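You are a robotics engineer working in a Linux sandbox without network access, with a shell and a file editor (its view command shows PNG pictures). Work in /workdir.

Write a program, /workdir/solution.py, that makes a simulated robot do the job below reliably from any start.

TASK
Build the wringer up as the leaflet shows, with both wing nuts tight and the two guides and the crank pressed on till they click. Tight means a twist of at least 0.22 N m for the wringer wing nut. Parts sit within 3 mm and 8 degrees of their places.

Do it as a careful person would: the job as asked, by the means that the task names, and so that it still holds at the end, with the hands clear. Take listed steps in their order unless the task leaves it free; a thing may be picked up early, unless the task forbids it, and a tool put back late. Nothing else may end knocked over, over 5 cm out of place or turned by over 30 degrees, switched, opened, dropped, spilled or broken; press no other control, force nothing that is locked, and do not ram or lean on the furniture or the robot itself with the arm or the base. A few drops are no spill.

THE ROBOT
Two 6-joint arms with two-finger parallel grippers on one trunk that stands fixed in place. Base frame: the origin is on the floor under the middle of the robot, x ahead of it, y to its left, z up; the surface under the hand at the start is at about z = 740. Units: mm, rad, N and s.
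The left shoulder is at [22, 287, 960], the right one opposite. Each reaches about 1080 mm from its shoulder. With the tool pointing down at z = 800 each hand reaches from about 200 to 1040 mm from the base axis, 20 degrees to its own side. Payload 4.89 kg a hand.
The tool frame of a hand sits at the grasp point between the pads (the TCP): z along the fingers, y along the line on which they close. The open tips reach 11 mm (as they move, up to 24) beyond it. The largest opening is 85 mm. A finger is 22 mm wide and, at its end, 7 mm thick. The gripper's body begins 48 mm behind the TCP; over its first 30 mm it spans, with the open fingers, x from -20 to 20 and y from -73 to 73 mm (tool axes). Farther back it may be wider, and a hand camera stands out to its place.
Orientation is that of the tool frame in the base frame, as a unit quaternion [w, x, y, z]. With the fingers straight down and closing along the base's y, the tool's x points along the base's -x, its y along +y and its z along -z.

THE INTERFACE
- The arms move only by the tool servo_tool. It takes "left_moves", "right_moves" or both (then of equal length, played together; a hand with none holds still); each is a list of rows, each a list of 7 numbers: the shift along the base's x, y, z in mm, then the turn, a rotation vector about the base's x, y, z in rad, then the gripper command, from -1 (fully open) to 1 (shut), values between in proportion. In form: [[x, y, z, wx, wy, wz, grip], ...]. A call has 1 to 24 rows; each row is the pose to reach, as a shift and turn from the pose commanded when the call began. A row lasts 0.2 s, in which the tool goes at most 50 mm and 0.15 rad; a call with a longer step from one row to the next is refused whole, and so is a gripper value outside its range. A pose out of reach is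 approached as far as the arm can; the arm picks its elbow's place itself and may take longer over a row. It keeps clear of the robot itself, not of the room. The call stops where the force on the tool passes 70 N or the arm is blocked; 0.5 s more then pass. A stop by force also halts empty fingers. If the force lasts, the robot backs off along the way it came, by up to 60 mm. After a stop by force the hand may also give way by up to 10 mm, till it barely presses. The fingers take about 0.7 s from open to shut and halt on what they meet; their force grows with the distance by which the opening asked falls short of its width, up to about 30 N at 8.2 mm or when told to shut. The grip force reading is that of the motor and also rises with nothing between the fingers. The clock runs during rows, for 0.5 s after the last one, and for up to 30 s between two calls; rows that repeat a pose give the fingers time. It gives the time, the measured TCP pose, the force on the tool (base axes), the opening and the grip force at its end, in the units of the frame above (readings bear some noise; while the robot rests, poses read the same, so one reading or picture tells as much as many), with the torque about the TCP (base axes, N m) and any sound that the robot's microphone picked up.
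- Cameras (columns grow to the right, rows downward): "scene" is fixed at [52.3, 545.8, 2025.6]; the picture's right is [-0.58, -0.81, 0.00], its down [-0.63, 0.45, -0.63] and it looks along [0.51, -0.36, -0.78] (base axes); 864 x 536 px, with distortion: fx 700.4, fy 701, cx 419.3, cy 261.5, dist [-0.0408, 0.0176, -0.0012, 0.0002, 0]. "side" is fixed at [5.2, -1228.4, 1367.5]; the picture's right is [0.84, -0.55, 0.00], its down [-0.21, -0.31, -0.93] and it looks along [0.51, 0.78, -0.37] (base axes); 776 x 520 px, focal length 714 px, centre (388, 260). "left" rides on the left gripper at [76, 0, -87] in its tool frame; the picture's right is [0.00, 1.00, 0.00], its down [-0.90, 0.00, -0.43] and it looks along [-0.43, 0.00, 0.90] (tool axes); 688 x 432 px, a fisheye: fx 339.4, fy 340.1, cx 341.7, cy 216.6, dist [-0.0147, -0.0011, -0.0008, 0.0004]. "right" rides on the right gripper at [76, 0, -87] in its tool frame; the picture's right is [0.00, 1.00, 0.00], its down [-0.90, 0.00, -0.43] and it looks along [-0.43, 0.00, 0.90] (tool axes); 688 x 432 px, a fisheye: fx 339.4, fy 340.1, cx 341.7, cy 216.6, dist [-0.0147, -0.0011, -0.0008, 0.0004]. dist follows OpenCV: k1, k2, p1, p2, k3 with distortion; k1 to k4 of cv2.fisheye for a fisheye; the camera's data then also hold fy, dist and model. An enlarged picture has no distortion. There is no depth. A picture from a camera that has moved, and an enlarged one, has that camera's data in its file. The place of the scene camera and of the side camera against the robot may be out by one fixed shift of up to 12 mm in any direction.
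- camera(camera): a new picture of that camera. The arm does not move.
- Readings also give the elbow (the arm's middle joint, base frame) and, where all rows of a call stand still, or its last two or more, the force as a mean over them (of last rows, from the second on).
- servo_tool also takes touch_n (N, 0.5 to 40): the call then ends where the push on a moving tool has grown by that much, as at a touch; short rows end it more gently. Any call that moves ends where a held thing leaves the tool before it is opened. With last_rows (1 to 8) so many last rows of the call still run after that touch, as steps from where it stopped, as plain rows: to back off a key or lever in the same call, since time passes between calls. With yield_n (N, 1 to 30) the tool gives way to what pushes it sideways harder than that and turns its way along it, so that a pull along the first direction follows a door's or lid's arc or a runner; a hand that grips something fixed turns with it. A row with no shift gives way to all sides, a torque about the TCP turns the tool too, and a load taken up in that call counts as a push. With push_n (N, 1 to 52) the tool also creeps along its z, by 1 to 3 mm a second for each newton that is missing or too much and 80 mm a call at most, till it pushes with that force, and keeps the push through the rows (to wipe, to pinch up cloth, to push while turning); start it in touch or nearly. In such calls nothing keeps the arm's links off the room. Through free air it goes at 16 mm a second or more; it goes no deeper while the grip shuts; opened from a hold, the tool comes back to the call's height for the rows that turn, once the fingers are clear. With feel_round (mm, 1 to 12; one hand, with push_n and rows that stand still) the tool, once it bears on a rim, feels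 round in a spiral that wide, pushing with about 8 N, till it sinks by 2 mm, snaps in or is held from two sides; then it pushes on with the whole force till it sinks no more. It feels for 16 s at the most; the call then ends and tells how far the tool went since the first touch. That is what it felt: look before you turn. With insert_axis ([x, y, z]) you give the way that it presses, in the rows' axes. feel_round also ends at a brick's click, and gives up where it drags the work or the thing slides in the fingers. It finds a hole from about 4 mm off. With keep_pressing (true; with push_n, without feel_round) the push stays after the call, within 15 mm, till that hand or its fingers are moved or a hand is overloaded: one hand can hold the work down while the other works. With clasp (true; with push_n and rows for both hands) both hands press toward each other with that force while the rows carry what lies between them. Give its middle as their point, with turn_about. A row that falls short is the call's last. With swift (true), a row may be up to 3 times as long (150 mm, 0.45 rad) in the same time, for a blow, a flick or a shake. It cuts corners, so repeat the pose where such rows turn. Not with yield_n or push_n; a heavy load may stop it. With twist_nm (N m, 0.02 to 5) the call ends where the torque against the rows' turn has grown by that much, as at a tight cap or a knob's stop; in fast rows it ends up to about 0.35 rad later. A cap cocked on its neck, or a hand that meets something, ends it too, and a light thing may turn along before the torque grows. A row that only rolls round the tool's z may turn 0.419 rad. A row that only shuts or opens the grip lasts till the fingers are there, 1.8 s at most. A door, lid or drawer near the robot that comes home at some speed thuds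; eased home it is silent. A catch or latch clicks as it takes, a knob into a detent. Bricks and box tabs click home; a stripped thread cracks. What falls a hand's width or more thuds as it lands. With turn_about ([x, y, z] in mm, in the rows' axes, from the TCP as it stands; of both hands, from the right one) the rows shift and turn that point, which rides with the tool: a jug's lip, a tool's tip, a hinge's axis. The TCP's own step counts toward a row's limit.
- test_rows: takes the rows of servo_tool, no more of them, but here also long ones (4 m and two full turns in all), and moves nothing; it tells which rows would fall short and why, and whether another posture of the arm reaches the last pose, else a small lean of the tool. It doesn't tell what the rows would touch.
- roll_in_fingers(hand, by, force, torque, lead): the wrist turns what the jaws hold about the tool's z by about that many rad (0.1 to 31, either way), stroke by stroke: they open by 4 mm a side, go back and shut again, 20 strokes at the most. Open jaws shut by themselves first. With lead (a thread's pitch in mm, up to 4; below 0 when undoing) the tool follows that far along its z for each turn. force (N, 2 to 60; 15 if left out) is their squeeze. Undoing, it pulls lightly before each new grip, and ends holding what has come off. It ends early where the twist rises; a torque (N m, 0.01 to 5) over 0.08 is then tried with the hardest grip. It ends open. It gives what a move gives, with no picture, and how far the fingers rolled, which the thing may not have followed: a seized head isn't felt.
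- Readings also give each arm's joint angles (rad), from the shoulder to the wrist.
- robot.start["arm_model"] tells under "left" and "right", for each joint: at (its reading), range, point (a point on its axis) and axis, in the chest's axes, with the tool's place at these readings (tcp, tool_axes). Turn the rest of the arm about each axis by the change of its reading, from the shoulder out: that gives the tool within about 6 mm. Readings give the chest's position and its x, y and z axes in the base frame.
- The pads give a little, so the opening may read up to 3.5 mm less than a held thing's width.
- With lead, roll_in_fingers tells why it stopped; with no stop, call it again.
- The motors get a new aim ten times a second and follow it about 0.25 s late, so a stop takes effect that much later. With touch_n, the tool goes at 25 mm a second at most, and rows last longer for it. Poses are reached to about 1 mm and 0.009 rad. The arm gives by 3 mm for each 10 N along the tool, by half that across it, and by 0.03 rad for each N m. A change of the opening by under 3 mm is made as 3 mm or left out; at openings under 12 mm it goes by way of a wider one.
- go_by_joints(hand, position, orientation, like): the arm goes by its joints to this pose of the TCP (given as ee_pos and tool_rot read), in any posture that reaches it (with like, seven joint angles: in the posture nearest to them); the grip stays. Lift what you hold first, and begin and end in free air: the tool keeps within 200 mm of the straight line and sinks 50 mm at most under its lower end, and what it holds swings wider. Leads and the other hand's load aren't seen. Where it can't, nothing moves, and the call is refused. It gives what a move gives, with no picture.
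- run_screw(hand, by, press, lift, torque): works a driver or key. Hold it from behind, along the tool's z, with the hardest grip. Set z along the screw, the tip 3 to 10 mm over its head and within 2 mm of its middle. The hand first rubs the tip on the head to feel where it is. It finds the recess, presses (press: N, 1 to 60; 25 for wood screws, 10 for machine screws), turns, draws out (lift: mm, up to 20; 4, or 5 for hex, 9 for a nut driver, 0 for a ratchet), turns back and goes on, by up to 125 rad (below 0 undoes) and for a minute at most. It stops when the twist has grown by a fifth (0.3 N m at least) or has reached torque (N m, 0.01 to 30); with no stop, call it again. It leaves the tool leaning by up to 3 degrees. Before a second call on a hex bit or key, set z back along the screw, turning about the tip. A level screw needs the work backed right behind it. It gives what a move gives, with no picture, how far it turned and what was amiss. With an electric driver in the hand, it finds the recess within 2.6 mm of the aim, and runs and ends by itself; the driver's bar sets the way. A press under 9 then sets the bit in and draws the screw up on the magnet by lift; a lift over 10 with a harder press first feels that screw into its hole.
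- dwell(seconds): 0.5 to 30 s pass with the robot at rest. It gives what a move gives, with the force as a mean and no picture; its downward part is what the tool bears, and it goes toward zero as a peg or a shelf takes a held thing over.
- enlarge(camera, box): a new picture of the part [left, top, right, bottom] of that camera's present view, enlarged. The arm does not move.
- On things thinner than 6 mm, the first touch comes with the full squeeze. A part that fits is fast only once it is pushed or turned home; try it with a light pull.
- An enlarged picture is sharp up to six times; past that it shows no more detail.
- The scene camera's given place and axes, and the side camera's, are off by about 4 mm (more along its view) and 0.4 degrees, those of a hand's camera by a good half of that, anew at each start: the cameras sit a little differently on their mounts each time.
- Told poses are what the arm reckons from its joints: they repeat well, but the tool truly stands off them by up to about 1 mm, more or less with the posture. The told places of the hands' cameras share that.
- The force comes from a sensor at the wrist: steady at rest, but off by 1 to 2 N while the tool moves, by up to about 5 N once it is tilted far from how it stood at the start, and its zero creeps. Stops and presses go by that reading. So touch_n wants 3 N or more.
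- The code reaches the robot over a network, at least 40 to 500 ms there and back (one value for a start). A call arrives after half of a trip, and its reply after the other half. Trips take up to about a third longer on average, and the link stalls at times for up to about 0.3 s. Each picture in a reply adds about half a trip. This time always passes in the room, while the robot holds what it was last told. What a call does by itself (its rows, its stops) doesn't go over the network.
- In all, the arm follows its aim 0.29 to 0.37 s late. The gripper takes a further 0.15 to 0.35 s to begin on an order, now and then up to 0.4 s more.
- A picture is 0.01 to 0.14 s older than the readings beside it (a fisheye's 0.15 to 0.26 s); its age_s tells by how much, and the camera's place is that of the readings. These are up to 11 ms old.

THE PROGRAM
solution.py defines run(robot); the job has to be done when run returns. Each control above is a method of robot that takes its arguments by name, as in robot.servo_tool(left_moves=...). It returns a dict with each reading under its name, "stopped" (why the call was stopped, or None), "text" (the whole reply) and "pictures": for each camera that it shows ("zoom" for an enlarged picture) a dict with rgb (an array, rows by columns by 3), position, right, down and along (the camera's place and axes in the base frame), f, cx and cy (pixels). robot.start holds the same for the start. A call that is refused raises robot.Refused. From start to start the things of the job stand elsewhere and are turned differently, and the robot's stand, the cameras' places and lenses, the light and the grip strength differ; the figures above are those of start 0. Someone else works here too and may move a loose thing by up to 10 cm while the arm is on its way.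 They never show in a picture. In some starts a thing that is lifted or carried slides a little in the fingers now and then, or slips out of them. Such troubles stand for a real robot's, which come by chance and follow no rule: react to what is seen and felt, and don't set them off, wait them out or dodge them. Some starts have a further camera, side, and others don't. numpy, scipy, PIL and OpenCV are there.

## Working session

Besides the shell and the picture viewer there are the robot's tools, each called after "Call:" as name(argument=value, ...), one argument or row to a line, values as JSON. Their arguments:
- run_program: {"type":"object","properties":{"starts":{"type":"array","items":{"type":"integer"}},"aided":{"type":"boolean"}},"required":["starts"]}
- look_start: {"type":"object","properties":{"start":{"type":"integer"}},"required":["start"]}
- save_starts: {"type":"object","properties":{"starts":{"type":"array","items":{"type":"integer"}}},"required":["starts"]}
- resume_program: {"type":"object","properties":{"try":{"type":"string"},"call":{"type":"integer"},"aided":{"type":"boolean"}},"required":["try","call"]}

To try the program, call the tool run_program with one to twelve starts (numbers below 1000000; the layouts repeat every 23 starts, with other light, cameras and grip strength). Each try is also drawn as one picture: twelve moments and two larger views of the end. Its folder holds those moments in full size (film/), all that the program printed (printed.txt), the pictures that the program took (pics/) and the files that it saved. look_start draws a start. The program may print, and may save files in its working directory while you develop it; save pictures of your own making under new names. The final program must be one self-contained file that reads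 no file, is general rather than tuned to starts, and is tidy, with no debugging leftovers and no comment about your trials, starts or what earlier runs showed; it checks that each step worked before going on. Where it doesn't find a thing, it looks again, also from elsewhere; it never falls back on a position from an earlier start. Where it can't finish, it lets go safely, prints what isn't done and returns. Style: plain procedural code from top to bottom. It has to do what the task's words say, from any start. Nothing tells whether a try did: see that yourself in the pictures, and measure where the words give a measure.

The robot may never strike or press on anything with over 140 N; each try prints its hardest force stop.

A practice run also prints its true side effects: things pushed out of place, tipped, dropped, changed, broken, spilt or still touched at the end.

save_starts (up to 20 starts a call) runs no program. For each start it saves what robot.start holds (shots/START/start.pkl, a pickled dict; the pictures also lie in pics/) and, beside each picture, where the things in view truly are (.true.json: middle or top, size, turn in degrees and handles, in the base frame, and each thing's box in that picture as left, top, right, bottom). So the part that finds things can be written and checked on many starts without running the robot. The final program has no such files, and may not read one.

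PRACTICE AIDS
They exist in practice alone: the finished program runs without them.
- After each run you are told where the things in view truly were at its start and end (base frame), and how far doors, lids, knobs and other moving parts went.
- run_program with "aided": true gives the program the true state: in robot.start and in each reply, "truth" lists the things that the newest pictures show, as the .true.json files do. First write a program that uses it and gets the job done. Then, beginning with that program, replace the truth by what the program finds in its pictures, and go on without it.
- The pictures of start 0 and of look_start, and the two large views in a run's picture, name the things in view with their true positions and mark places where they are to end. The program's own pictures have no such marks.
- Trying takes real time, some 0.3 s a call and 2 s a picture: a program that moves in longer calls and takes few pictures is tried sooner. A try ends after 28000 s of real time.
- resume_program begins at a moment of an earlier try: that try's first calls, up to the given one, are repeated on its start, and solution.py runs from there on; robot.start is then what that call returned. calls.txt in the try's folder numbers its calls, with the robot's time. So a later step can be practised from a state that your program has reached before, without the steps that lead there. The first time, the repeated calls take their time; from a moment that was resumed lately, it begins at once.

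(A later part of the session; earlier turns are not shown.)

```bash
cd /workdir/dev; cat src/05_moves.py src/06_survey.py
```

```text
# ---------------------------------------------------------------- moves

class Setback(Exception):
    """A step did not work out; the part has to be looked for and tried anew."""


class DeadEnd(Setback):
    """A setback after all ways have been tried."""


def note(reply):
    """Takes over the readings of a reply."""
    for arm in world.arms:
        if arm.name + "_ee_pos" in reply:
            w, x, y, z = reply[arm.name + "_tool_rot"]
            arm.tool = pose(Rotation.from_quat([x, y, z, w]).as_matrix(), reply[arm.name + "_ee_pos"])
            arm.opening = reply[arm.name + "_opening"]
            arm.force = np.array(reply[arm.name + "_ft_force"])
            arm.torque = np.array(reply[arm.name + "_ft_torque"])
    for sound in re.findall(r"snap|click|pop", "".join(re.findall(r"heard:.*", reply["text"]))):
        world.clicked = sound != "pop"
    return reply


def play(arm, poses, bearing=False, **options):
    """Plays poses as rows, and keeps track of the pose that is commanded.

    The tool only stands near that pose, and is held off it while it bears on something.
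    """
    rows = [[*map(float, between(arm.aim, T)), arm.jaws] for T in poses]
    reply = note(world.robot.servo_tool(**{arm.name + "_moves": rows}, **options))
    world.knocks += bool(re.search("passed its limit|blocked", reply["stopped"] or ""))
    if "row's line" in (reply["stopped"] or ""):
        passed = [nudged(A, between(A, B) * share) for A, B in zip([arm.aim] + poses, poses)
                  for share in np.linspace(0, 1, 200 // len(poses))]
        arm.aim = min(passed, key=lambda T: remoteness(T, arm.tool))
    elif reply["stopped"] or "push_n" in options:
        arm.aim = arm.tool
    else:
        trust = 0 if bearing else 0.15 if remoteness(poses[-1], arm.tool) < 2.2 else 1
        arm.aim = nudged(poses[-1], trust * between(poses[-1], arm.tool))
    if arm.load and (arm.opening < max(2, arm.load.shut - 9) or "left the tool" in reply["text"]):
        kind, arm.load, world.last_seen = arm.load.kind, None, arm.tool[:3, 3]
        raise Setback(f"the {kind} slipped out of the fingers")
    return reply


def follow(arm, way, pace=1.0, **options):
    """Moves the tool through these poses till something stops it, and slowly after a knock. Gives the last reply."""
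    steps, pace = [arm.aim], min(pace, 0.15) if world.knocks else pace
    for T in way:
        last, gap = steps[-1], between(steps[-1], T)
        count = int(max(norm(gap[:3]) / 46, norm(gap[3:]) / 0.135) / pace) + 1
        steps += [nudged(last, gap * (k + 1) / count) for k in range(count)]
    reply = play(arm, steps[1:23], **options)
    if "left the tool" in reply["text"]:
        return follow(arm, steps[np.argmin([remoteness(T, arm.tool) for T in steps[:23]]):], pace, **options)
    return follow(arm, steps[23:], pace, **options) if steps[23:] and not reply["stopped"] else reply


def bring(arm, poses, pace=1.0, **options):
    """Moves the load through these poses."""
    return follow(arm, [T @ inv(arm.load.grip) for T in poses], pace, **options)


def set_jaws(arm, opening):
    arm.jaws = float(np.clip(1 - opening / 42.5, -1, 1))
    return play(arm, [arm.aim], True)


def rise(arm, level, pace=0.5):
    return follow(arm, way_up(arm, arm.tool, level, arm.load)[1:], pace)


def clear_levels(arm, line, margins):
    """For each pose of a line, the level over which it and those before it are clear of all that is known.

    A load may hang a little lower than it was taken.
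    """
    level, levels = 20 if world.surveyed else OVER_ALL, []
    opening, sag = (arm.opening, 8) if arm.load else (70, 0)
    for T, margin in zip(line, margins):
        while level < OVER_ALL:
            column = way_up(arm, raised(arm, T, level - sag, arm.load), OVER_ALL, arm.load)[::1 if arm.load else 2]
            if room_along(arm, column, opening, world.things, arm.load) > margin:
                break
            level += 12.5
        levels.append(level)
    return levels


def fall_harm(spots, half_size):
    """How bad it is if a load of that size falls on these spots.

    It may leave the table, get out of reach in or behind the frame, or set another part rolling.
    """
    def near(things, reach):
        return 1 - gaps(np.c_[spots, np.tile((world.table_z + 8, 0), (len(spots), 1))], things, reach).clip(0) / reach

    edge = np.minimum(spots - world.table[0], world.table[1] - spots).min(1)
    x, y = (spots - world.frame.pose[:2, 3]).T
    on_frame = (1.3 + (x + half_size[0]) / 70).clip(0, 1) * (3.3 - (abs(y) - half_size[1]) / 60).clip(0, 1)
    rolling = [item for item in loose() if len(SYMMETRIES[item.kind]) > 2 and abs(item.pose[2, 2]) < 0.5]
    return (1 + 40 * np.exp(-edge / 45) + 12 * on_frame + (x - 100).clip(0) / 20
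            + 2 * near(world.things, 50) + 10 * near(rolling, 90))


def lane(start, end, half_size):
    """The corners of the line over the table along which a load is best carried."""
    low, high = np.minimum(start, end) - 150, np.maximum(start, end) + 150
    cells = np.moveaxis(np.mgrid[low[0]:high[0]:10, low[1]:high[1]:10], 0, -1)
    harm = fall_harm(cells.reshape(-1, 2), half_size).reshape(cells.shape[:2])
    spots = np.vstack([start, end, cells[1::3, 1::5].reshape(-1, 2)])
    passed = np.round((np.linspace(spots[:, None], spots, 20) - low) / 10).astype(int).clip(0, np.array(harm.shape) - 1)
    lengths = norm(spots[:, None] - spots, axis=2)
    legs = lengths * harm[passed[..., 0], passed[..., 1]].mean(0) + 40 * (lengths > 0)
    i, j = np.unravel_index((legs[0, :, None] + legs + legs[1]).argmin(), legs.shape)
    return spots[[0, i, j, 1]]


def carrying_line(arm, goal):
    """Poses deep under the lane to the goal, and the room that each of them needs.

    The hand has finished turning before it arrives. Near both ends the steps are short, so less room will do.
    """
    form = SHAPES[arm.load.kind]
    centre = arm.load.grip @ np.r_[form.middle, 1]
    corners = lane((arm.tool @ centre)[:2], (goal @ centre)[:2], np.ptp(apply(goal @ arm.load.grip, form.corners), axis=0) / 2)
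    gone = np.cumsum(np.r_[0, norm(np.diff(corners, axis=0), axis=1) + 1e-3])
    a, b, line = posture(arm, arm.tool), posture(arm, goal), []
    run_in = min(80, gone[-1] / 2)
    turning = np.hypot(gone[-1] - run_in, 3 * norm(b[3:] - a[3:]))
    length = turning + run_in
    steps = np.cumsum(np.minimum(9 * 1.4 ** np.arange(60), 32))
    steps = np.r_[0, steps[steps < length / 2]]
    for step in np.r_[steps, length / 2, length - steps[::-1]]:
        q = a + (b - a) * min(1, step / turning)
        distance = np.interp(step, (0, turning, length), (0, gone[-1] - run_in, gone[-1]))
        spot = [np.interp(distance, gone, values) for values in corners.T]
        for _ in range(3):
            q[:2] = posture(arm, shift(*spot - (tool_at(arm, q) @ centre)[:2]) @ tool_at(arm, q))[:2]
        line.append(shift(z=-400) @ tool_at(arm, q))
    return line, np.minimum(3.5 + 0.22 * np.r_[steps, length / 2, steps[::-1]], 17)


def route(arm, goal):
    """A way to the goal that keeps clear of all that is known. A load is kept low, so that it can't fall far."""
    if arm.load:
        line, margins = carrying_line(arm, goal)
    else:
        a, b = posture(arm, arm.tool), posture(arm, goal)
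        line = [tool_at(arm, q) for q in np.linspace(a, b, int(norm((b - a) / (2.5, 40, 50, 7, 7, 7))) + 2)]
        margins = [25] * len(line)
    levels = np.minimum(clear_levels(arm, line, margins), clear_levels(arm, line[::-1], margins)[::-1])
    if arm.load:
        levels[[0, -1]] = np.maximum(levels[[0, -1]], [level_of(arm, T, arm.load) for T in (arm.tool, goal)])
    levels = maximum_filter1d(levels, 3)
    up, down = way_up(arm, arm.tool, levels[0], arm.load), way_up(arm, goal, levels[-1], arm.load)
    return up[1:-1] + [raised(arm, T, level, arm.load) for T, level in zip(line, levels)] + down[-2::-1]


def travel(arm, goal, opening=None):
    """Goes to the goal through free air, with the other arm out of the way, and sets the jaws up there."""
    for other in world.arms:
        if other is not arm:
            park(other)
    arm.parked = False
    way = route(arm, goal)
    if opening is not None and abs(opening - arm.opening) > 1.5:
        top = int(np.argmax([T[2, 3] for T in way])) + 1
        follow(arm, way[:top])
        set_jaws(arm, opening)
        way = way[top - 1:]
    if stopped := follow(arm, way, 0.7 if arm.load else 1)["stopped"]:
        raise Setback(stopped)


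def park(arm):
    if not arm.parked:
        follow(arm, route(arm, tool_at(arm, (arm.side * 45, 350, 420, 0, 0, 0))))
        arm.parked = True


# ---------------------------------------------------------------- finding things

COUNTS = {"trough": 1, "axle block": 2, "cream roller": 1, "red roller": 1, "pressure block": 2, "spring": 2,
          "yoke": 1, "wing nut": 2, "feed board": 1, "guide": 2, "crank": 1}

LOOK_ALIKE = ["spring", "guide"]

# A colour, what a patch of it may be, and the least and the largest area of such a patch.
CLUES = [(RED, ["red roller"], 1500, 2e4), (CREAM, ["cream roller", "trough"], 1500, 3e4),
         (GREEN, ["yoke"], 1500, 2e4), (GREEN, ["crank"], 300, 4000),
         (WOOD, ["feed board"], 1500, 2e4), (WOOD, ["pressure block"], 300, 5000), (BROWN, ["axle block"], 400, 7000),
         (BRASS, ["wing nut"], 60, 1200), (BLACK, LOOK_ALIKE, 120, 2000), (STEEL, ["trough"], 1500, 3e4)]


def snap(arm, item=None, margin=12):
    """A picture from the hand's camera: a wide one, or one enlarged round a thing."""
    centre, half = np.array([arm.lens.size[0] / 2, 0]), 0.45 * arm.lens.size[1]
    if item:
        points = apply(item.pose, SHAPES[item.kind].corners)[:, None] + margin * np.vstack([np.eye(3), -np.eye(3)])
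        seen = apply(inv(arm.tool @ arm.mount), points.reshape(-1, 3))
        angle = np.arctan2(norm(seen[:, :2], axis=1), seen[:, 2])
        uv = (arm.lens.centre + arm.lens.f * angle[:, None] * unit(seen[:, :2])).clip(0, arm.lens.size)
        centre, half = (uv.min(0) + uv.max(0)) / 2, np.clip(np.ptp(uv, axis=0).max() / 2, 50, arm.lens.size[1] / 2)
    centre = centre.clip(half, arm.lens.size - half)
    reply = note(world.robot.enlarge(camera=arm.name, box=[int(v) for v in (*(centre - half), *(centre + half))]))
    return picture(arm, reply["pictures"]["zoom"])


def carried(arm):
    return thing(arm.load.kind, arm.tool @ arm.load.grip)


def besides(item=None):
    """All things but this one, with what the hands carry."""
    return [other for other in world.things if other is not item] + [carried(arm) for arm in world.arms if arm.load]


def forget(item):
    world.things = [other for other in world.things if other is not item]
    world.last_seen = middle(item)


def loose(kind=None):
    return [item for item in world.things if item.kind in HOLDS and not item.fitted and kind in (None, item.kind)]


def lacks(kind):
    return sum(item.kind == kind for item in besides()) < COUNTS[kind]


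def missing():
    return [kind for kind in HOLDS if lacks(kind)]


def lookouts(height=560):
    """Arms with poses from which their cameras see the whole depth of the table."""
    return [(arm, raised(arm, shift(635, arm.side * y, world.table_z + height) @ turn("y", -12) @ DOWN, 0))
            for arm in world.arms for y in (140, 480, 820)]


def frame_views(arm):
    """Poses from which the hand's camera sees the frame from different sides."""
    aim = apply(world.frame.pose, (0, 0, 90))
    heading = np.degrees(np.arctan2(*(aim - arm.base)[1::-1]))
    return [raised(arm, shift(*aim) @ turn("z", heading) @ turn("y", -pitch) @ turn("x", sway) @ turn("z", roll)
                   @ DOWN @ shift(25, 0, -285), OVER_ALL)
            for pitch, sway, roll in ((50, 0, -135), (15, -25, -80), (0, 0, 0), (15, 25, 80), (50, 0, 135))]


def find_table(views):
    """The corners of the table top."""
    grid = np.dstack([*np.mgrid[300:1500:5, -1400:1400:5], np.full((240, 560), world.table_z)])
    plain = np.zeros(grid.shape[:2], np.uint8)
    for pic in views:
        like = likeness(pic.tint, TABLE).astype(np.float32) * ~blind_mask(pic, [])
        plain |= cv2.remap(like, pixels(pic, grid).astype(np.float32), None, cv2.INTER_LINEAR) > 0.5
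    _, labels, stats, _ = cv2.connectedComponentsWithStats(cv2.morphologyEx(plain, cv2.MORPH_OPEN, np.ones((7, 7))))
    top = grid[(labels > 0) & (stats[labels, cv2.CC_STAT_AREA] > 1000)][:, :2]
    return np.percentile(top, (0.2, 99.8), axis=0)


def find_large(kind, colour, views):
    """The best match for a large thing in the wide views."""
    found = [recognise(pic, [kind], uv, SHAPES[kind].radius, world.things)
             for pic in views for _, uv in patches(pic, colour, blind_mask(pic, world.things), 12000)[:2]]
    score, item = best_of(*found)
    return item if score > 0.4 else None


def calibrate(frame, views):
    """How a hand camera truly sits, and the frame's pose, from views of the frame."""
    sightings = [(pic, "frame", lambda x, pic=pic, k=12 + 6 * k:
                  inv(pic.told @ motion(x[:6] + x[k:k + 6])) @ frame.pose @ motion(x[6:12]),
                  hand_things(pic.tool, pic.opening)) for k, pic in enumerate(views)]
    spread = [3] * 3 + [0.004] * 3 + [10, 10, 0.1, 0.0005, 0.0005, 0.05] + ([0.3] * 3 + [0.0005] * 3) * len(views)
    x, agree = adjust(sightings, spread, (8, 5, 4, 3, 2, 1, 0.6, 0.4))
    return motion(x[:6]), frame.pose @ motion(x[6:12]), agree


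def measure(arm, item):
    """Measures a loose thing anew, and forgets it if it is no longer there or turns out to be another.

    Of a small part that lies against something, it is enough to find the colours.
    """
    kind, pic, others = item.kind, snap(arm, item, 20), besides(item)
    if colour_match(pic, item, others)[0] < 0.25:
        return
    views = item.views[-2:] + [pic]
    T, agree = refine(views, item, others, LEANING if item.views else ON_TABLE, (6, 4, 3, 2, 1.2, 0.7, 0.5))
    found = thing(kind, T, views if item.views else ())
    if agree < 0.75 and not small(item):
        leaning, better = refine(views, found, others, LEANING, (10, 10, 6, 4, 3, 2, 1.2, 0.7, 0.5))
        if better > agree + 0.15:
            T, agree, found = leaning, better, thing(kind, leaning, views)
    trust = 0.08 * (apart(kind, T, item.pose) < 3) if item.sure and kind != "wing nut" else -0.15
    score = (agree + colour_match(pic, found, others)[1]) / 2 + trust
    if score < 0.8:
        kinds = LOOK_ALIKE if kind in LOOK_ALIKE else [kind]
        score, found = best_of((score, found), recognise(pic, kinds, pixels(pic, middle(item)), 25, others))
    if score < 0.6 and small(item) and gap(item, others) < 6:
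        match, T = match_poses(pic, kind, [item.pose], 20, blind_mask(pic, []))[0]
        score, found = best_of((score, found), (match + 0.15, thing(kind, T, [pic])))
    if score < 0.45 or found.kind != kind:
        forget(item)
        if score > 0.75 and lacks(found.kind):
            world.things.append(found)
        raise Setback(f"the {kind} is not where it was")
    T = found.pose if kind != "cream roller" or long_end_right(pic, found) else found.pose @ DOWN
    T = min(T @ SYMMETRIES[kind], key=lambda S: apart(kind, S, item.pose))
    if len(SYMMETRIES[kind]) > 2:
        T = T @ turn("z", np.degrees(between(UPRIGHT, inv(T) @ item.pose)[5]))
    item.pose, item.views = T, found.views


def explained(pic, colour):
    """The mask of the pixels where known things may show this colour. Parts may lie on the frame's base."""
    known = [item for item in besides() if item is not world.frame or colour in (GREEN, BLACK, STEEL, CREAM)]
    return blind_mask(pic, [item for item in known if item.kind != "rack" or colour in (WOOD, BROWN, BRASS)])


def add_rack():
    """Notes the rack, which stands under the two rollers."""
    rollers = loose("red roller") + loose("cream roller")
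    if len(rollers) == 2 and not any(item.kind == "rack" for item in world.things):
        (x0, y0), (x1, y1) = (roller.pose[:2, 3] for roller in rollers)
        yaw = np.degrees(np.arctan2(y1 - y0, x1 - x0))
        world.things.append(thing("rack", shift((x0 + x1) / 2, (y0 + y1) / 2, world.table_z) @ turn("z", yaw)))


def look_around(arm, least_score=0.66):
    """Forgets loose things that are gone from the camera's view, and adds missing ones that are in it."""
    pic = snap(arm)
    for item in loose():
        share, match = colour_match(pic, item, besides(item))
        if share > 0.6 and match < 0.35:
            forget(item)
    for colour, kinds, least, most in CLUES:
        for area, uv in patches(pic, colour, explained(pic, colour), least)[:8] if any(map(lacks, kinds)) else ():
            if area > most or not any(map(lacks, kinds)) or covered(pic, loose())[int(uv[1]), int(uv[0])]:
                continue
            spot, radius = on_level(pic, uv, world.table_z + 12)[0], SHAPES[kinds[0]].radius
            close = snap(arm, thing("wing nut", shift(*spot)), 1.4 * radius)
            score, item = recognise(close, kinds, pixels(close, spot), max(15, 0.7 * radius), besides())
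            if score > least_score and lacks(item.kind) and over_table(middle(item)):
                item.sure = score > 0.87
                world.things.append(item)
                add_rack()
                if item.kind == "cream roller" and not long_end_right(snap(arm, item, 35), item):
                    item.pose = item.pose @ DOWN


def make_sure(item):
    """Takes a closer look at a thing that was not clearly seen."""
    arm = min(world.arms, key=lambda arm: norm(middle(item) - arm.base))
    heading = np.degrees(np.arctan2(*(middle(item) - arm.base)[1::-1]))
    view = shift(*middle(item)) @ turn("z", heading) @ turn("y", -22) @ DOWN @ shift(z=-170)
    low = raised(arm, view, 150)
    travel(arm, low if room_along(arm, way_up(arm, low, OVER_ALL), 85, world.things) > 25 else raised(arm, view, OVER_ALL), 85)
    try:
        measure(arm, item)
        item.sure = True
    except Setback as setback:
        print(setback)


def search(least_score=0.66):
    """Looks for what is missing, first where a thing was last seen and then from elsewhere."""
    views = [(arm, T) for arm, T in lookouts() if world.table[0, 1] - 100 < T[1, 3] < world.table[1, 1] + 100]
    views.sort(key=lambda view: abs(view[1][1, 3] - world.last_seen[1]))
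    for arm, T in views + [(arm, T) for arm in world.arms for T in frame_views(arm)]:
        travel(arm, T, 85)
        look_around(arm, least_score)
        for item in loose():
            if not item.sure:
                make_sure(item)
        if not missing():
            break
    world.unfound = missing()


def find_frame(height):
    """Finds the table, the frame and the leaflet from that height, and how the hand cameras truly sit."""
    world.things, views = [], []
    for arm, T in lookouts(height):
        travel(arm, T)
        views.append(snap(arm))
    world.table = find_table(views)
    world.frame = find_large("frame", GREEN, views)
    if not world.frame:
        raise Setback("the frame is not in sight")
    world.things.append(world.frame)
    world.things += filter(None, [find_large("leaflet", STEEL, views)])
    for arm in world.arms[::-1]:
        views = []
        for T in frame_views(arm):
            travel(arm, T)
            views.append(snap(arm, world.frame))
        arm.camera_error, arm.frame, agree = calibrate(world.frame, views)
        if agree < 0.4:
            raise Setback("the frame is not clearly seen")
        world.frame.pose = arm.frame
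    world.frame.pose = nudged(world.arms[0].frame, between(world.arms[0].frame, world.arms[1].frame) / 2)


def survey():
    """Finds the frame and the parts. Tells whether the work can begin."""
    for height in (560, 490, 620):
        try:
            find_frame(height)
            world.last_seen = apply(world.frame.pose, (0, 400, 0))
            search()
            world.surveyed = True
            break
        except Setback as setback:
            print(setback)
    return world.surveyed
```

```bash
cd /workdir/dev; cat src/07_plan.py
```

```text
# ---------------------------------------------------------------- holds, and the way to a good one

def holds(rest, yaw, width, points, depth, tilts, fits=False, cost=0.0, skew=32):
    """Holds on a part that lies as in rest.

    The jaws close along y turned by yaw; the fingers lean by each tilt and reach that deep below
    each point. With fits, the part can be fitted from these holds. Shutting jaws turn a part
    straight that lies askew by up to skew degrees.
    """
    found = []
    for point, tilt, flip in product(points, {s * t for t in tilts for s in SIDES}, (0, 180)):
        lean = np.sin(np.radians(tilt))
        tool = (shift(*point) @ inv(rest) @ turn("z", yaw) @ shift(8.8 * lean, 0, 11 * abs(lean) - depth)
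                @ turn("y", -tilt) @ turn("z", flip) @ DOWN @ shift(z=-tip(width)))
        found.append(Record(tool=tool, standing=tool, width=width, fits=fits, skew=skew,
                            cost=cost + norm(np.subtract(point, points[0])) / 50 + (tilt / 60) ** 2))
    return found


LEANS = (0, 7, 15, 22, 30, 38, 45, 53)
WING_SPAN, HUB_HEIGHT, HUB_RADIUS = 33.6, 9.5, 7.8


def block_holds(top, depth, peg=0):
    return (holds(UPRIGHT, 90, 31.4, [(0, y, top) for y in (0, -11, 11)], depth, (0, 5, 10, 15, 20), True)
            + holds(UPRIGHT, 90, 31.4, [(0, y, top) for y in (0, -11, 11)], 24, LEANS, cost=0.2)
            + holds(UPRIGHT, 0, 42.7, [(x, 0, top) for x in (-10, 10)], 26, LEANS, cost=0.5, skew=0)
            + holds(ON_SIDE, 90, 31.4, [(0, 21.3, top - 12)], 24, LEANS[::2], cost=0.5)
            + holds(turn("y", 90), 0, 42.7, [(-15.7, 0, top - 14)], 22, LEANS[::2], cost=0.7, skew=8)
            + holds(turn("y", 90), 90, top + peg, [(-15.7, 0, (top + peg) / 2)], 26, LEANS[::2], cost=1, skew=0))


def bar_holds(width):
    return (holds(UPRIGHT, 0, width, [(x, 0, 12) for x in (0, -20, 20)], 10.5, LEANS, True)
            + holds(UPRIGHT, 0, width, [(x, 0, 12) for x in (-40, 40)], 10.5, LEANS, True, cost=3))


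def hub_holds():
    """Holds on the edge of a lying nut's hub, clear of its wings.

    To stand the nut up, the hand tips it till its foot touches the table beside the lower finger.
    """
    found = []
    for tilt, flip in product([0] + [s * t for t in LEANS[2:] for s in SIDES], (0, 180)):
        tool = (shift(7 * np.sign(tilt), 2.9, HUB_HEIGHT / 2) @ inv(ON_SIDE) @ turn("z", flip) @ DOWN
                @ shift(z=-tip(HUB_HEIGHT)))
        tipped = shift(0, -HUB_RADIUS, 4) @ turn("x", 35) @ shift(y=HUB_RADIUS)
        found.append(Record(tool=turn("z", tilt) @ tool, standing=turn("z", tilt) @ tipped @ tool,
                            width=HUB_HEIGHT, fits=False, skew=16, cost=bool(tilt) + (tilt / 90) ** 2))
    return found


ROLLER_HOLDS = holds(ON_SIDE, 90, 40, [(0, 0, z) for z in (0, -15, 15)], 11, (0, 10, 20, 30, 40), True, skew=0)
HOLDS = {
    "trough": holds(UPRIGHT, 0, 55, [(x, 0, 24) for x in (0, -18, 18)], 19, (0, 7, 14, 21, 30, 45), True),
    "axle block": block_holds(57, 12),
    "cream roller": ROLLER_HOLDS,
    "red roller": ROLLER_HOLDS,
    "pressure block": block_holds(29.4, 11, 11.7),
    "spring": (holds(UPRIGHT, 0, 19, [(0, 0, 31)], 13, (0, 7, 14, 21), True)
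               + holds(UPRIGHT, 0, 19, [(0, 0, 31), (0, 0, 36)], 21, LEANS, cost=0.2)
               + holds(ON_SIDE, 90, 19, [(0, 0, 16)], 8, LEANS, cost=0.5)),
    "yoke": bar_holds(30),
    "wing nut": (holds(UPRIGHT, 90, WING_SPAN, [(0, 0, 13)], 9, (0,), True, skew=0)
                 + holds(ON_SIDE, 90, WING_SPAN, [(0, 0, 13)], 6.5, LEANS[3:], skew=0)
                 + holds(ON_SIDE, 90, WING_SPAN, [(0, 0, 13)], 6.5, LEANS[:3], cost=1.5, skew=0)
                 + holds(turn("x", 121), 90, WING_SPAN, [(0, 0, 12)], 4, LEANS, cost=1, skew=0)
                 + hub_holds()),
    "feed board": bar_holds(42),
    "guide": (holds(UPRIGHT, 0, 21.8, [(0, 0, 33)], 27, (20, 27, 34), True)
              + holds(turn("x", 93.5), 90, 21.8, [(0, 0, 13.5)], 8.7, LEANS)
              + holds(turn("x", 93.5), 0, 33, [(0, 0, 16.4)], 8.3, LEANS, cost=0.6, skew=8)),
    "crank": (holds(HANDLE_UP, 0, 23.8, [(0, 0, 15)], 11, (20, 27, 34, 41), True)
              + holds(ON_SIDE, 0, 7.4, [(36, 0, 21.1)], 9, LEANS, cost=0.3)
              + holds(inv(ON_SIDE), 0, 7.4, [(36, 0, 21.1)], 9, LEANS, cost=0.3)
              + holds(ON_SIDE, 90, 24, [(65, 0, 62)], 9, LEANS, cost=1)
              + holds(inv(ON_SIDE), 90, 24, [(65, 0, 62)], 9, LEANS, cost=1)),
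}
HOLDS = {kind: [hold for hold in options
                if gaps(placed_balls(hold.tool, hand_balls(round(hold.width) + 4)), [thing(kind, UPRIGHT)]).min() > 0.7]
         for kind, options in HOLDS.items()}

ROUND = [turn("z", a) for a in range(0, 360, 15)]
SYMMETRIES = {kind: [UPRIGHT, turn("z", 180)] for kind in HOLDS} | {
    "cream roller": ROUND, "red roller": ROUND + [T @ DOWN for T in ROUND], "guide": ROUND,
    "spring": ROUND + [T @ shift(z=31.5) @ DOWN for T in ROUND], "crank": [UPRIGHT]}
JAW_PLAY = 10

# Ways to come at a part: how far askew, how much wider than the hold the jaws open, and the cost.
APPROACHES = [(0, JAW_PLAY, 0), (0, 5.5, 3)] + [(s * a, 6 + 0.7 * a, 2.5 + a / 8) for a in (8, 16, 24, 32) for s in SIDES]


def tightness(room, least):
    return np.inf if room < least else 2 * max(0, 1 - (room - least) / 10) ** 2 + 6 * max(0, 1 - (room - least) / 3) ** 2


def tool_poses(kind, T, putting=False):
    """The tool's poses that take a part at T, or put it there, by symmetry and hold."""
    return (T @ SYMMETRIES[kind])[:, None] @ [hold.standing if putting and T[2, 2] > 0.99 else hold.tool for hold in HOLDS[kind]]


def reach_costs(kind, tools):
    """How awkward such poses are, by arm, symmetry and hold."""
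    widths, costs = np.array([(hold.width, hold.cost) for hold in HOLDS[kind]]).T
    rise = tools[..., 2, :]
    lowest = rise[..., 3] + tip(widths) * rise[..., 2] - 11 * abs(rise[..., 0]) - (widths / 2 + 12) * abs(rise[..., 1])
    costs = np.where(lowest > world.table_z, costs + 4 * rise[..., 1] ** 2, np.inf)
    return costs + [strain(arm, tools.reshape(-1, 4, 4)).reshape(costs.shape) for arm in world.arms]


def table_cost(arm, tool, opening, things, load=None):
    """How tight it is for the hand to come down to the table in this pose, and to rise with the load."""
    balls = arm_balls(arm, tool, opening)
    if (balls[:, 2] - 1.15 * balls[:, 3]).min() < world.table_z or gaps(balls, things, 2).min() < 1.5:
        return np.inf
    way = way_off(arm, tool, OVER_ALL, load)
    return tightness(min(room_along(arm, way[:2], opening, things), room_along(arm, way[2:], opening, things, load)), 1.5)


def grasps(item):
    """The tool's poses on a part as it lies, for each approach in turn, and their reach costs."""
    square, tools, costs = tool_poses(item.kind, item.pose), [], []
    pivots = square[..., :3, 3] + 17 * square[..., :3, 2]
    for skew, _, cost in APPROACHES:
        tools.append(turn("z", skew) @ square)
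        tools[-1][..., :3, 3] += pivots - apply(turn("z", skew), pivots)
        costs.append(reach_costs(item.kind, tools[-1]) + [cost if abs(skew) <= hold.skew else np.inf for hold in HOLDS[item.kind]])
    return np.concatenate(tools), np.concatenate(costs, axis=1)


def approach(item, index):
    return APPROACHES[index // len(SYMMETRIES[item.kind])]


def mistrust(tool):
    """A cost for a tool pose that has been tried more than once for the present job."""
    return 4 * max(0, sum(norm((tool - T) * (100, 100, 100, 1)) < 30 for T in world.tried) - 1)


def grasp_cost(arm, item, tool, hold, index, things):
    """How tight it is to take the part with one of its grasps."""
    skew, play, _ = approach(item, index)
    load = Record(kind=item.kind, grip=inv(hold.tool))
    cost = table_cost(arm, tool, hold.width + play, things, load) + mistrust(tool)
    if skew and cost < np.inf:
        turned = placed_balls(tool @ load.grip, SHAPES[item.kind].balls)
        if hold.width + play > 85 or room_along(arm, [tool], hold.width + play, [item]) < 1.5 or gaps(turned, things).min() < 0:
            return np.inf
    return cost


def access(item, things):
    """The cost of the easiest grasp on a part."""
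    tools, costs = grasps(item)
    best = np.inf
    for a, s, h in zip(*np.unravel_index(costs.argsort(axis=None), costs.shape)):
        if costs[a, s, h] >= best - 0.5:
            break
        best = min(best, costs[a, s, h] + grasp_cost(world.arms[a], item, tools[s, h], HOLDS[item.kind][h], s, things))
    return best


def standoff(job, T):
    """How far a part at T is out of its seat."""
    return (T[:3, 3] - job.seat[:3, 3]) @ job.out


def clear_of(job):
    """How far out of its seat a part is free of the frame."""
    return job.entry + (35 if job.kind == "spring" else 10)


def seat_cost(arm, job, tool, hold, things):
    """How tight it is to bring a part with this hold to where it is let go."""
    load = Record(kind=job.kind, grip=inv(hold.tool))
    length = clear_of(job) - standoff(job, tool @ load.grip)
    way = [shift(*job.out * d) @ tool for d in np.linspace(0, length, int(length / 15) + 2)]
    cost = strain(arm, way[-1]) + tightness(room_along(arm, way, hold.width + 6, things), 0.5)
    if cost < np.inf:
        cost += tightness(room_along(arm, way_up(arm, way[-1], OVER_ALL, load), hold.width, things, load), 3)
    return cost


def free_spots(item, things):
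    """Free spots of the table for a part, each with a cost for being out of the way, near the edge or beyond the frame."""
    (x0, y0), (x1, y1) = world.table
    grid = np.array([(x, y, world.table_z + 5, 0) for x in np.arange(x0 + 70, (x0 + x1) / 2 + 40, 20)
                     for y in np.arange(y0 + 90, y1 - 90, 20)])
    grid = grid[gaps(grid, [other for other in things if other.needs_room], 300) > 110 + SHAPES[item.kind].radius]
    merit = gaps(grid, things, 110) - 0.2 * abs(grid[:, 0] - x0 - 190) - 0.04 * abs(grid[:, 1] - world.frame.pose[1, 3])
    found = []
    for _ in range(12):
        spot = grid[merit.argmax()]
        merit[norm(grid - spot, axis=1) < 110] = -np.inf
        detour = norm(spot[:2] - middle(item)[:2]) + abs(spot[1] - world.frame.pose[1, 3])
        edge = min(spot[0] - x0, spot[1] - y0, y1 - spot[1], 190)
        beyond = gaps(rod(middle(item), spot[:3], 10), [world.frame]).min() < 0
        found.append((spot[:2], detour / 400 + (190 - edge) / 50 + 1.5 * beyond))
    return found


def stages(item, things):
    """Poses in which a part may be put down, each with the cost of its spot and for being cramped."""
    form, found = SHAPES[item.kind], []
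    for (spot, cost), (rest, yaws, doubt) in product(free_spots(item, things), RESTS[item.kind][:1 if "roller" in item.kind else None]):
        for yaw in yaws[::4 if form.radius > 80 else 2] if doubt < 0.06 else ():
            T = shift(*spot, world.table_z + 2.5) @ turn("z", yaw) @ rest
            balls = placed_balls(T, form.balls)
            if balls[:, 0].min() > world.table[0, 0] + 15 and (room := gaps(balls, things, 70).min()) > 10:
                found.append((T, cost + 2 + 3 * (1 - room / 70) ** 2 + 100 * doubt))
    return found


def cheapest_chain(links, tolls, seated, early):
    """The cheapest way from place 0 to a seated one, as (arm, place, hold) for each taking and letting go.

    links holds the costs by arm, place and hold. With early, the first leg may not end at the seat.
    """
    onward = np.where(seated, tolls, np.inf)
    for _ in range(4):
        held = (links + onward[:, None]).min(1, keepdims=True)
        onward = np.where(seated, tolls, tolls + (links + held).min((0, 2)))
    chain, place, totals = [], 0, []
    while not seated[place]:
        sums = links[:, place, None] + links + np.where(seated & (early and not chain), np.inf, onward)[:, None]
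        if sums.min() == np.inf:
            return [], np.inf
        a, goal, h = np.unravel_index(sums.argmin(), sums.shape)
        chain, place, totals = chain + [(a, place, h), (a, goal, h)], goal, totals + [sums.min()]
    return chain, totals[0]


def plan(item, job, early=False):
    """The first of the easiest series of picks that gets the part to its seat, or None.

    Gives the arm, the hold, the tool's pose on the part and the jaws' opening, the pose to bring
    the part to, whether that is at the seat, and the cost of the whole series.
    """
    things, options = besides(item), HOLDS[item.kind]
    places = job.releases + stages(item, things)
    tools, costs = ([entry] for entry in grasps(item))
    tools += [tool_poses(item.kind, T, True) for T, _ in places]
    costs += [reach_costs(item.kind, poses) for poses in tools[1:]]
    seated = np.array([0 < n <= len(job.releases) for n in range(len(tools))])
    tolls = np.array([np.inf] + [toll for _, toll in places])
    links, checked = np.stack([cost.min(1) for cost in costs], axis=1), set()
    links[:, seated[:, None] & [not hold.fits for hold in options]] = np.inf
    while True:
        chain, total = cheapest_chain(links, tolls, seated, early)
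        chain = [(a, n, costs[n][a, :, h].argmin(), h) for a, n, h in chain]
        if checked >= set(chain):
            break
        for a, n, s, h in sorted(set(chain) - checked, key=lambda link: link[1]):
            arm, tool, hold = world.arms[a], tools[n][s, h], options[h]
            if n == 0:
                extra = grasp_cost(arm, item, tool, hold, s, things)
            elif seated[n]:
                extra = seat_cost(arm, job, tool, hold, built_before(job) if early else things)
            else:
                extra = table_cost(arm, tool, hold.width + JAW_PLAY, things, Record(kind=item.kind, grip=inv(hold.tool)))
            checked.add((a, n, s, h))
            costs[n][a, s, h] += extra
            links[a, n, h] = costs[n][a, :, h].min()
            if extra > 0:
                break
    if not chain:
        return None
    (a, _, s, h), (_, n, t, _) = chain[:2]
    skew, play, _ = approach(item, s)
    if (skew or item.views) and seated[n] and "roller" not in item.kind:
        return plan(item, job, True)
    return Record(arm=world.arms[a], hold=options[h], grasp=inv(item.pose) @ tools[0][s, h],
                  opening=options[h].width + play, goal=tools[n][t, h] @ inv(options[h].tool),
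                  last=seated[n], rough=False, cost=total)


# Tool poses with the finger tips about the origin, from all sides and at several heights, and their costs.
ROUGH_GRASPS = [(shift(z=height) @ turn("z", heading) @ turn("y", tilt) @ turn("x", sway) @ DOWN @ shift(z=4 - tip(20)),
                 height / 6 + (tilt / 45) ** 2 + (sway / 20) ** 2)
                for heading, tilt, sway, height in product(range(0, 360, 20), range(-51, 52, 17), (-25, 0, 25), (-2, 2, 7, 14))]


def plan_rescue(item):
    """How a small part, however it lies, is taken round its middle and put where it can settle, or None."""
    things, corners, best = besides(item), apply(item.pose, SHAPES[item.kind].corners), Record(cost=np.inf)
    moves = [shift(*spot - middle(item)[:2], world.table_z + 2.5 - corners[:, 2].min())
             for spot, _ in sorted(free_spots(item, things)[:6], key=lambda entry: entry[1])]
    tools = shift(*middle(item)) @ [T for T, _ in ROUGH_GRASPS]
    widths = np.ptp(corners @ tools[:, :3, 1].T, axis=0)
    costs = np.array([strain(arm, tools) + widths / 8 + [cost for _, cost in ROUGH_GRASPS] for arm in world.arms])
    body = np.array([apply(inv(tool) @ item.pose, np.vstack(SHAPES[item.kind].inner)) for tool in tools])
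    costs[:, np.mean((abs(body[..., 0]) < 10) & (body[..., 2] < tip(20) - 1), axis=1) < 0.1] = np.inf
    for a, g in zip(*np.unravel_index(costs.argsort(axis=None), costs.shape)):
        if costs[a, g] >= best.cost - 0.5:
            break
        arm, tool, opening = world.arms[a], tools[g], min(85, widths[g] + 14)
        cost = costs[a, g] + mistrust(tool) + table_cost(arm, tool, opening, things)
        if cost < best.cost and table_cost(arm, tool, widths[g] / 2, things) < np.inf:
            hold = Record(tool=inv(item.pose) @ tool, width=widths[g])
            for move in moves:
                if strain(arm, move @ tool) + table_cost(arm, move @ tool, widths[g] + JAW_PLAY, things) < np.inf:
                    best = Record(arm=arm, hold=hold, grasp=hold.tool, opening=opening, goal=move @ item.pose,
                                  last=False, rough=True, cost=cost)
                    break
    return best if best.cost < np.inf else None


def built_before(job):
    """The fixed things, and the parts that are in their seats when this job's turn comes."""
    earlier = takewhile(lambda other: other is not job, world.jobs)
    return [item for item in world.things if item.kind not in HOLDS] + [thing(other.kind, other.seat) for other in earlier]


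def shoved(item, point, stroke):
    """The poses that a part passes when a point of it is pushed over the table."""
    form, poses = SHAPES[item.kind], [item.pose]
    point, step = apply(inv(item.pose), point), stroke / 6
    for _ in range(6):
        centre = apply(poses[-1], form.middle)
        lever = (apply(poses[-1], point) - centre) * (1, 1, 0)
        spin = np.cross(lever, step) / (form.radius ** 2 / 3 + lever @ lever)
        poses.append(shift(*centre + step - np.cross(spin, lever)) @ motion([0, 0, 0, *spin]) @ shift(*-centre) @ poses[-1])
    return poses


@lru_cache(maxsize=None)
def pushers(opening):
    """Tool poses with a finger's tip closely over the origin, and the whole hand over its level."""
    found = []
    for heading, tilt, roll in product(range(0, 360, 20), (3, 6, 9, 13, 18, 25, 35, 45, 55), range(0, 360, 30)):
        T = turn("z", heading) @ turn("y", tilt) @ turn("z", roll) @ DOWN @ shift(0, opening / 2, -tip(opening))
        balls = placed_balls(T, hand_balls(opening))
        height = 2 - (balls[:, 2] - balls[:, 3]).min()
        if height - 9 * abs(T[2, 0]) < 9:
            found.append(shift(z=height) @ T)
    return np.array(found)


def shoving_pose(item, point, stroke, things, limit):
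    """How a finger best pushes a point of the part by the stroke: cost, arm, opening and first pose."""
    options, floor = [], max(world.table_z, apply(item.pose, SHAPES[item.kind].corners)[:, 2].min())
    for arm, opening in product(world.arms, (0, 85)):
        poses = shift(*point[:2], floor) @ pushers(opening)
        costs = np.maximum(strain(arm, poses), strain(arm, shift(*stroke) @ poses)) + 4 + 4 * poses[:, 2, 2] + opening / 85
        options += [(cost, arm, opening, T) for cost, T in zip(costs, poses)]
    best = (limit, None, None, None)
    for cost, arm, opening, T in sorted(options, key=lambda option: option[0]):
        if cost >= best[0] - 0.5:
            break
        if gaps(arm_balls(arm, T, opening), things, 1).min() > 0:
            while (room := gaps(placed_balls(T, hand_balls(opening)), [item]).min()) < 3:
                T, cost = shift(*unit(stroke) * (room - 4)) @ T, cost + (4 - room) / 8
            cost += mistrust(T)
            for tool in (shift(*stroke * share) @ T for share in (0, 1, 0.5)):
                cost += table_cost(arm, tool, opening, things) / 2 if max(cost, strain(arm, tool)) < best[0] else np.inf
            best = min(best, (cost, arm, opening, T), key=lambda option: option[0])
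    return best


def strokes(item, lengths):
    """Pushes after which the part can be taken, the best first: cost, point, stroke."""
    things, form, options = besides(item), SHAPES[item.kind], []
    rim = apply(item.pose, form.points) - middle(item)
    room = min(2, gaps(placed_balls(item.pose, form.balls), things).min() - 1)
    for angle, share, length in product(range(0, 360, 30), (0, -0.7, 0.7) if form.radius > 50 else (0,), lengths):
        ahead, aside = turn("z", angle)[:3, :2].T
        line = np.interp(share, (-1, 1), ((rim @ aside).min(), (rim @ aside).max()))
        point = middle(item) + (rim[abs(rim @ aside - line) < 5] @ ahead).min() * ahead + line * aside
        poses = shoved(item, point, length * ahead)
        swept = np.vstack([placed_balls(T, form.balls) for T in poses])
        if over_table(swept).all() and gaps(swept, things).min() > room:
            options.append((access(thing(item.kind, poses[-1]), things) + length / 80, point, (length + 4) * ahead))
    return sorted((option for option in options if option[0] < np.inf), key=lambda option: option[0])


def plan_shove(item):
    """The push with a finger after which the part is easiest to take, or None."""
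    best = Record(cost=np.inf)
    for cost, point, stroke in strokes(item, (25, 50, 80)):
        if cost < best.cost:
            extra, arm, opening, start = shoving_pose(item, point, stroke, besides(item), best.cost - cost)
            if arm:
                best = Record(cost=cost + extra, arm=arm, opening=opening, grasp=inv(item.pose) @ start,
                              stroke=stroke, rough=False)
    return best if best.cost < np.inf else None


# Poses in which the feed board pushes along x at the origin: with its side, or with its lowered end.
BLADES = ([shift(-21, s * 80) @ turn("z", 90) for s in SIDES]
          + [turn("y", -slope) @ shift(103, 0, 6) @ turn("x", flip) @ shift(z=-6) for slope in (60, 75, 90) for flip in (0, 180)])


def plan_rake(item, board):
    """How the board pushes a part that no finger gets at: the first step with the board, and the stroke."""
    others = [other for other in besides(item) if other is not board]
    for (_, point, stroke), blade in product(strokes(item, (60, 120, 180, 260)), BLADES):
        start = shift(*point[:2], world.table_z + 3) @ turn("z", np.degrees(np.arctan2(stroke[1], stroke[0]))) @ blade
        while gaps(placed_balls(item.pose, SHAPES[item.kind].balls), [thing(board.kind, start)]).min() < 6:
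            start = shift(*-unit(stroke)) @ start
        poses = [shift(*stroke * share) @ start for share in np.linspace(0, 1, 13)]
        if (sum(reach_costs(board.kind, tool_poses(board.kind, T)) for T in poses[::6]).min() < np.inf
                and gaps(np.vstack([placed_balls(T, SHAPES[board.kind].balls) for T in poses]), others).min() > 4):
            job = Record(kind=board.kind, seat=poses[-1], out=-unit(stroke), entry=norm(stroke) - 10, releases=[(poses[-1], 0)])
            if step := plan(board, job):
                return step, stroke
    return None, None


def list_jobs():
    """The leaflet's steps: each part's seat, the way out of it, how far out it begins to engage,
    and the poses in which the hand may let go of it."""
    def job(kind, seat, entry, releases=((UPRIGHT, 0),), out=(0, 0, 1)):
        seat = world.frame.pose @ seat
        return Record(kind=kind, seat=seat, entry=entry, part=None, arm=None, done=False,
                      out=world.frame.pose[:3, :3] @ out,
                      releases=[(seat @ T, cost) for T, cost in releases])

    along = turn("z", 90)
    fork_top, red_z, yoke_top = SLOT_FLOOR + 57, AXLE_Z + 40, POST_TOP + 12
    return [
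        job("trough", shift(z=BASE_TOP) @ along, 6),
        *[job("axle block", shift(0, s * UPRIGHT_Y, SLOT_FLOOR) @ along, POST_TOP - SLOT_FLOOR,
              [(shift(z=z), z / 12) for z in (0, 6, 12, 20, 30)]) for s in SIDES],
        job("cream roller", shift(z=AXLE_Z) @ ON_SIDE, fork_top + 20 - AXLE_Z),
        job("red roller", shift(z=red_z) @ ON_SIDE, fork_top + 20 - red_z),
        *[job("pressure block", shift(0, s * UPRIGHT_Y, red_z + 6) @ along, POST_TOP - red_z - 6) for s in SIDES],
        *[job("spring", shift(0, s * UPRIGHT_Y, red_z + 35.4), 11.7, [(shift(z=z), z / 12) for z in (0, 4)])
          for s in SIDES],
        job("yoke", shift(z=POST_TOP) @ along, STUD_TOP - POST_TOP),
        *[job("wing nut", shift(-s * STUD_X, s * UPRIGHT_Y, yoke_top), STUD_TOP - yoke_top,
              [(shift(z=8) @ turn("y", -lean) @ turn("z", a), lean / 3) for a in range(0, 180, 30) for lean in (0, 1.5, 3, 4.5)])
          for s in SIDES],
        job("feed board", shift(PIN_X, 0, PIN_FOOT) @ along, PIN_TOP - PIN_FOOT,
            [(shift(z=21) @ turn("x", -a), a / 5) for a in (12, 14, 16, 18)]),
        *[job("guide", shift(PIN_X, s * PIN_Y, PIN_FOOT + 12), PIN_TOP - PIN_FOOT - 12, [(shift(z=1), 0)])
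          for s in SIDES],
        job("crank", shift(0, 14 - AXLE_END, AXLE_Z) @ ON_SIDE @ turn("z", -90), 14, out=(0, -1, 0))]
```

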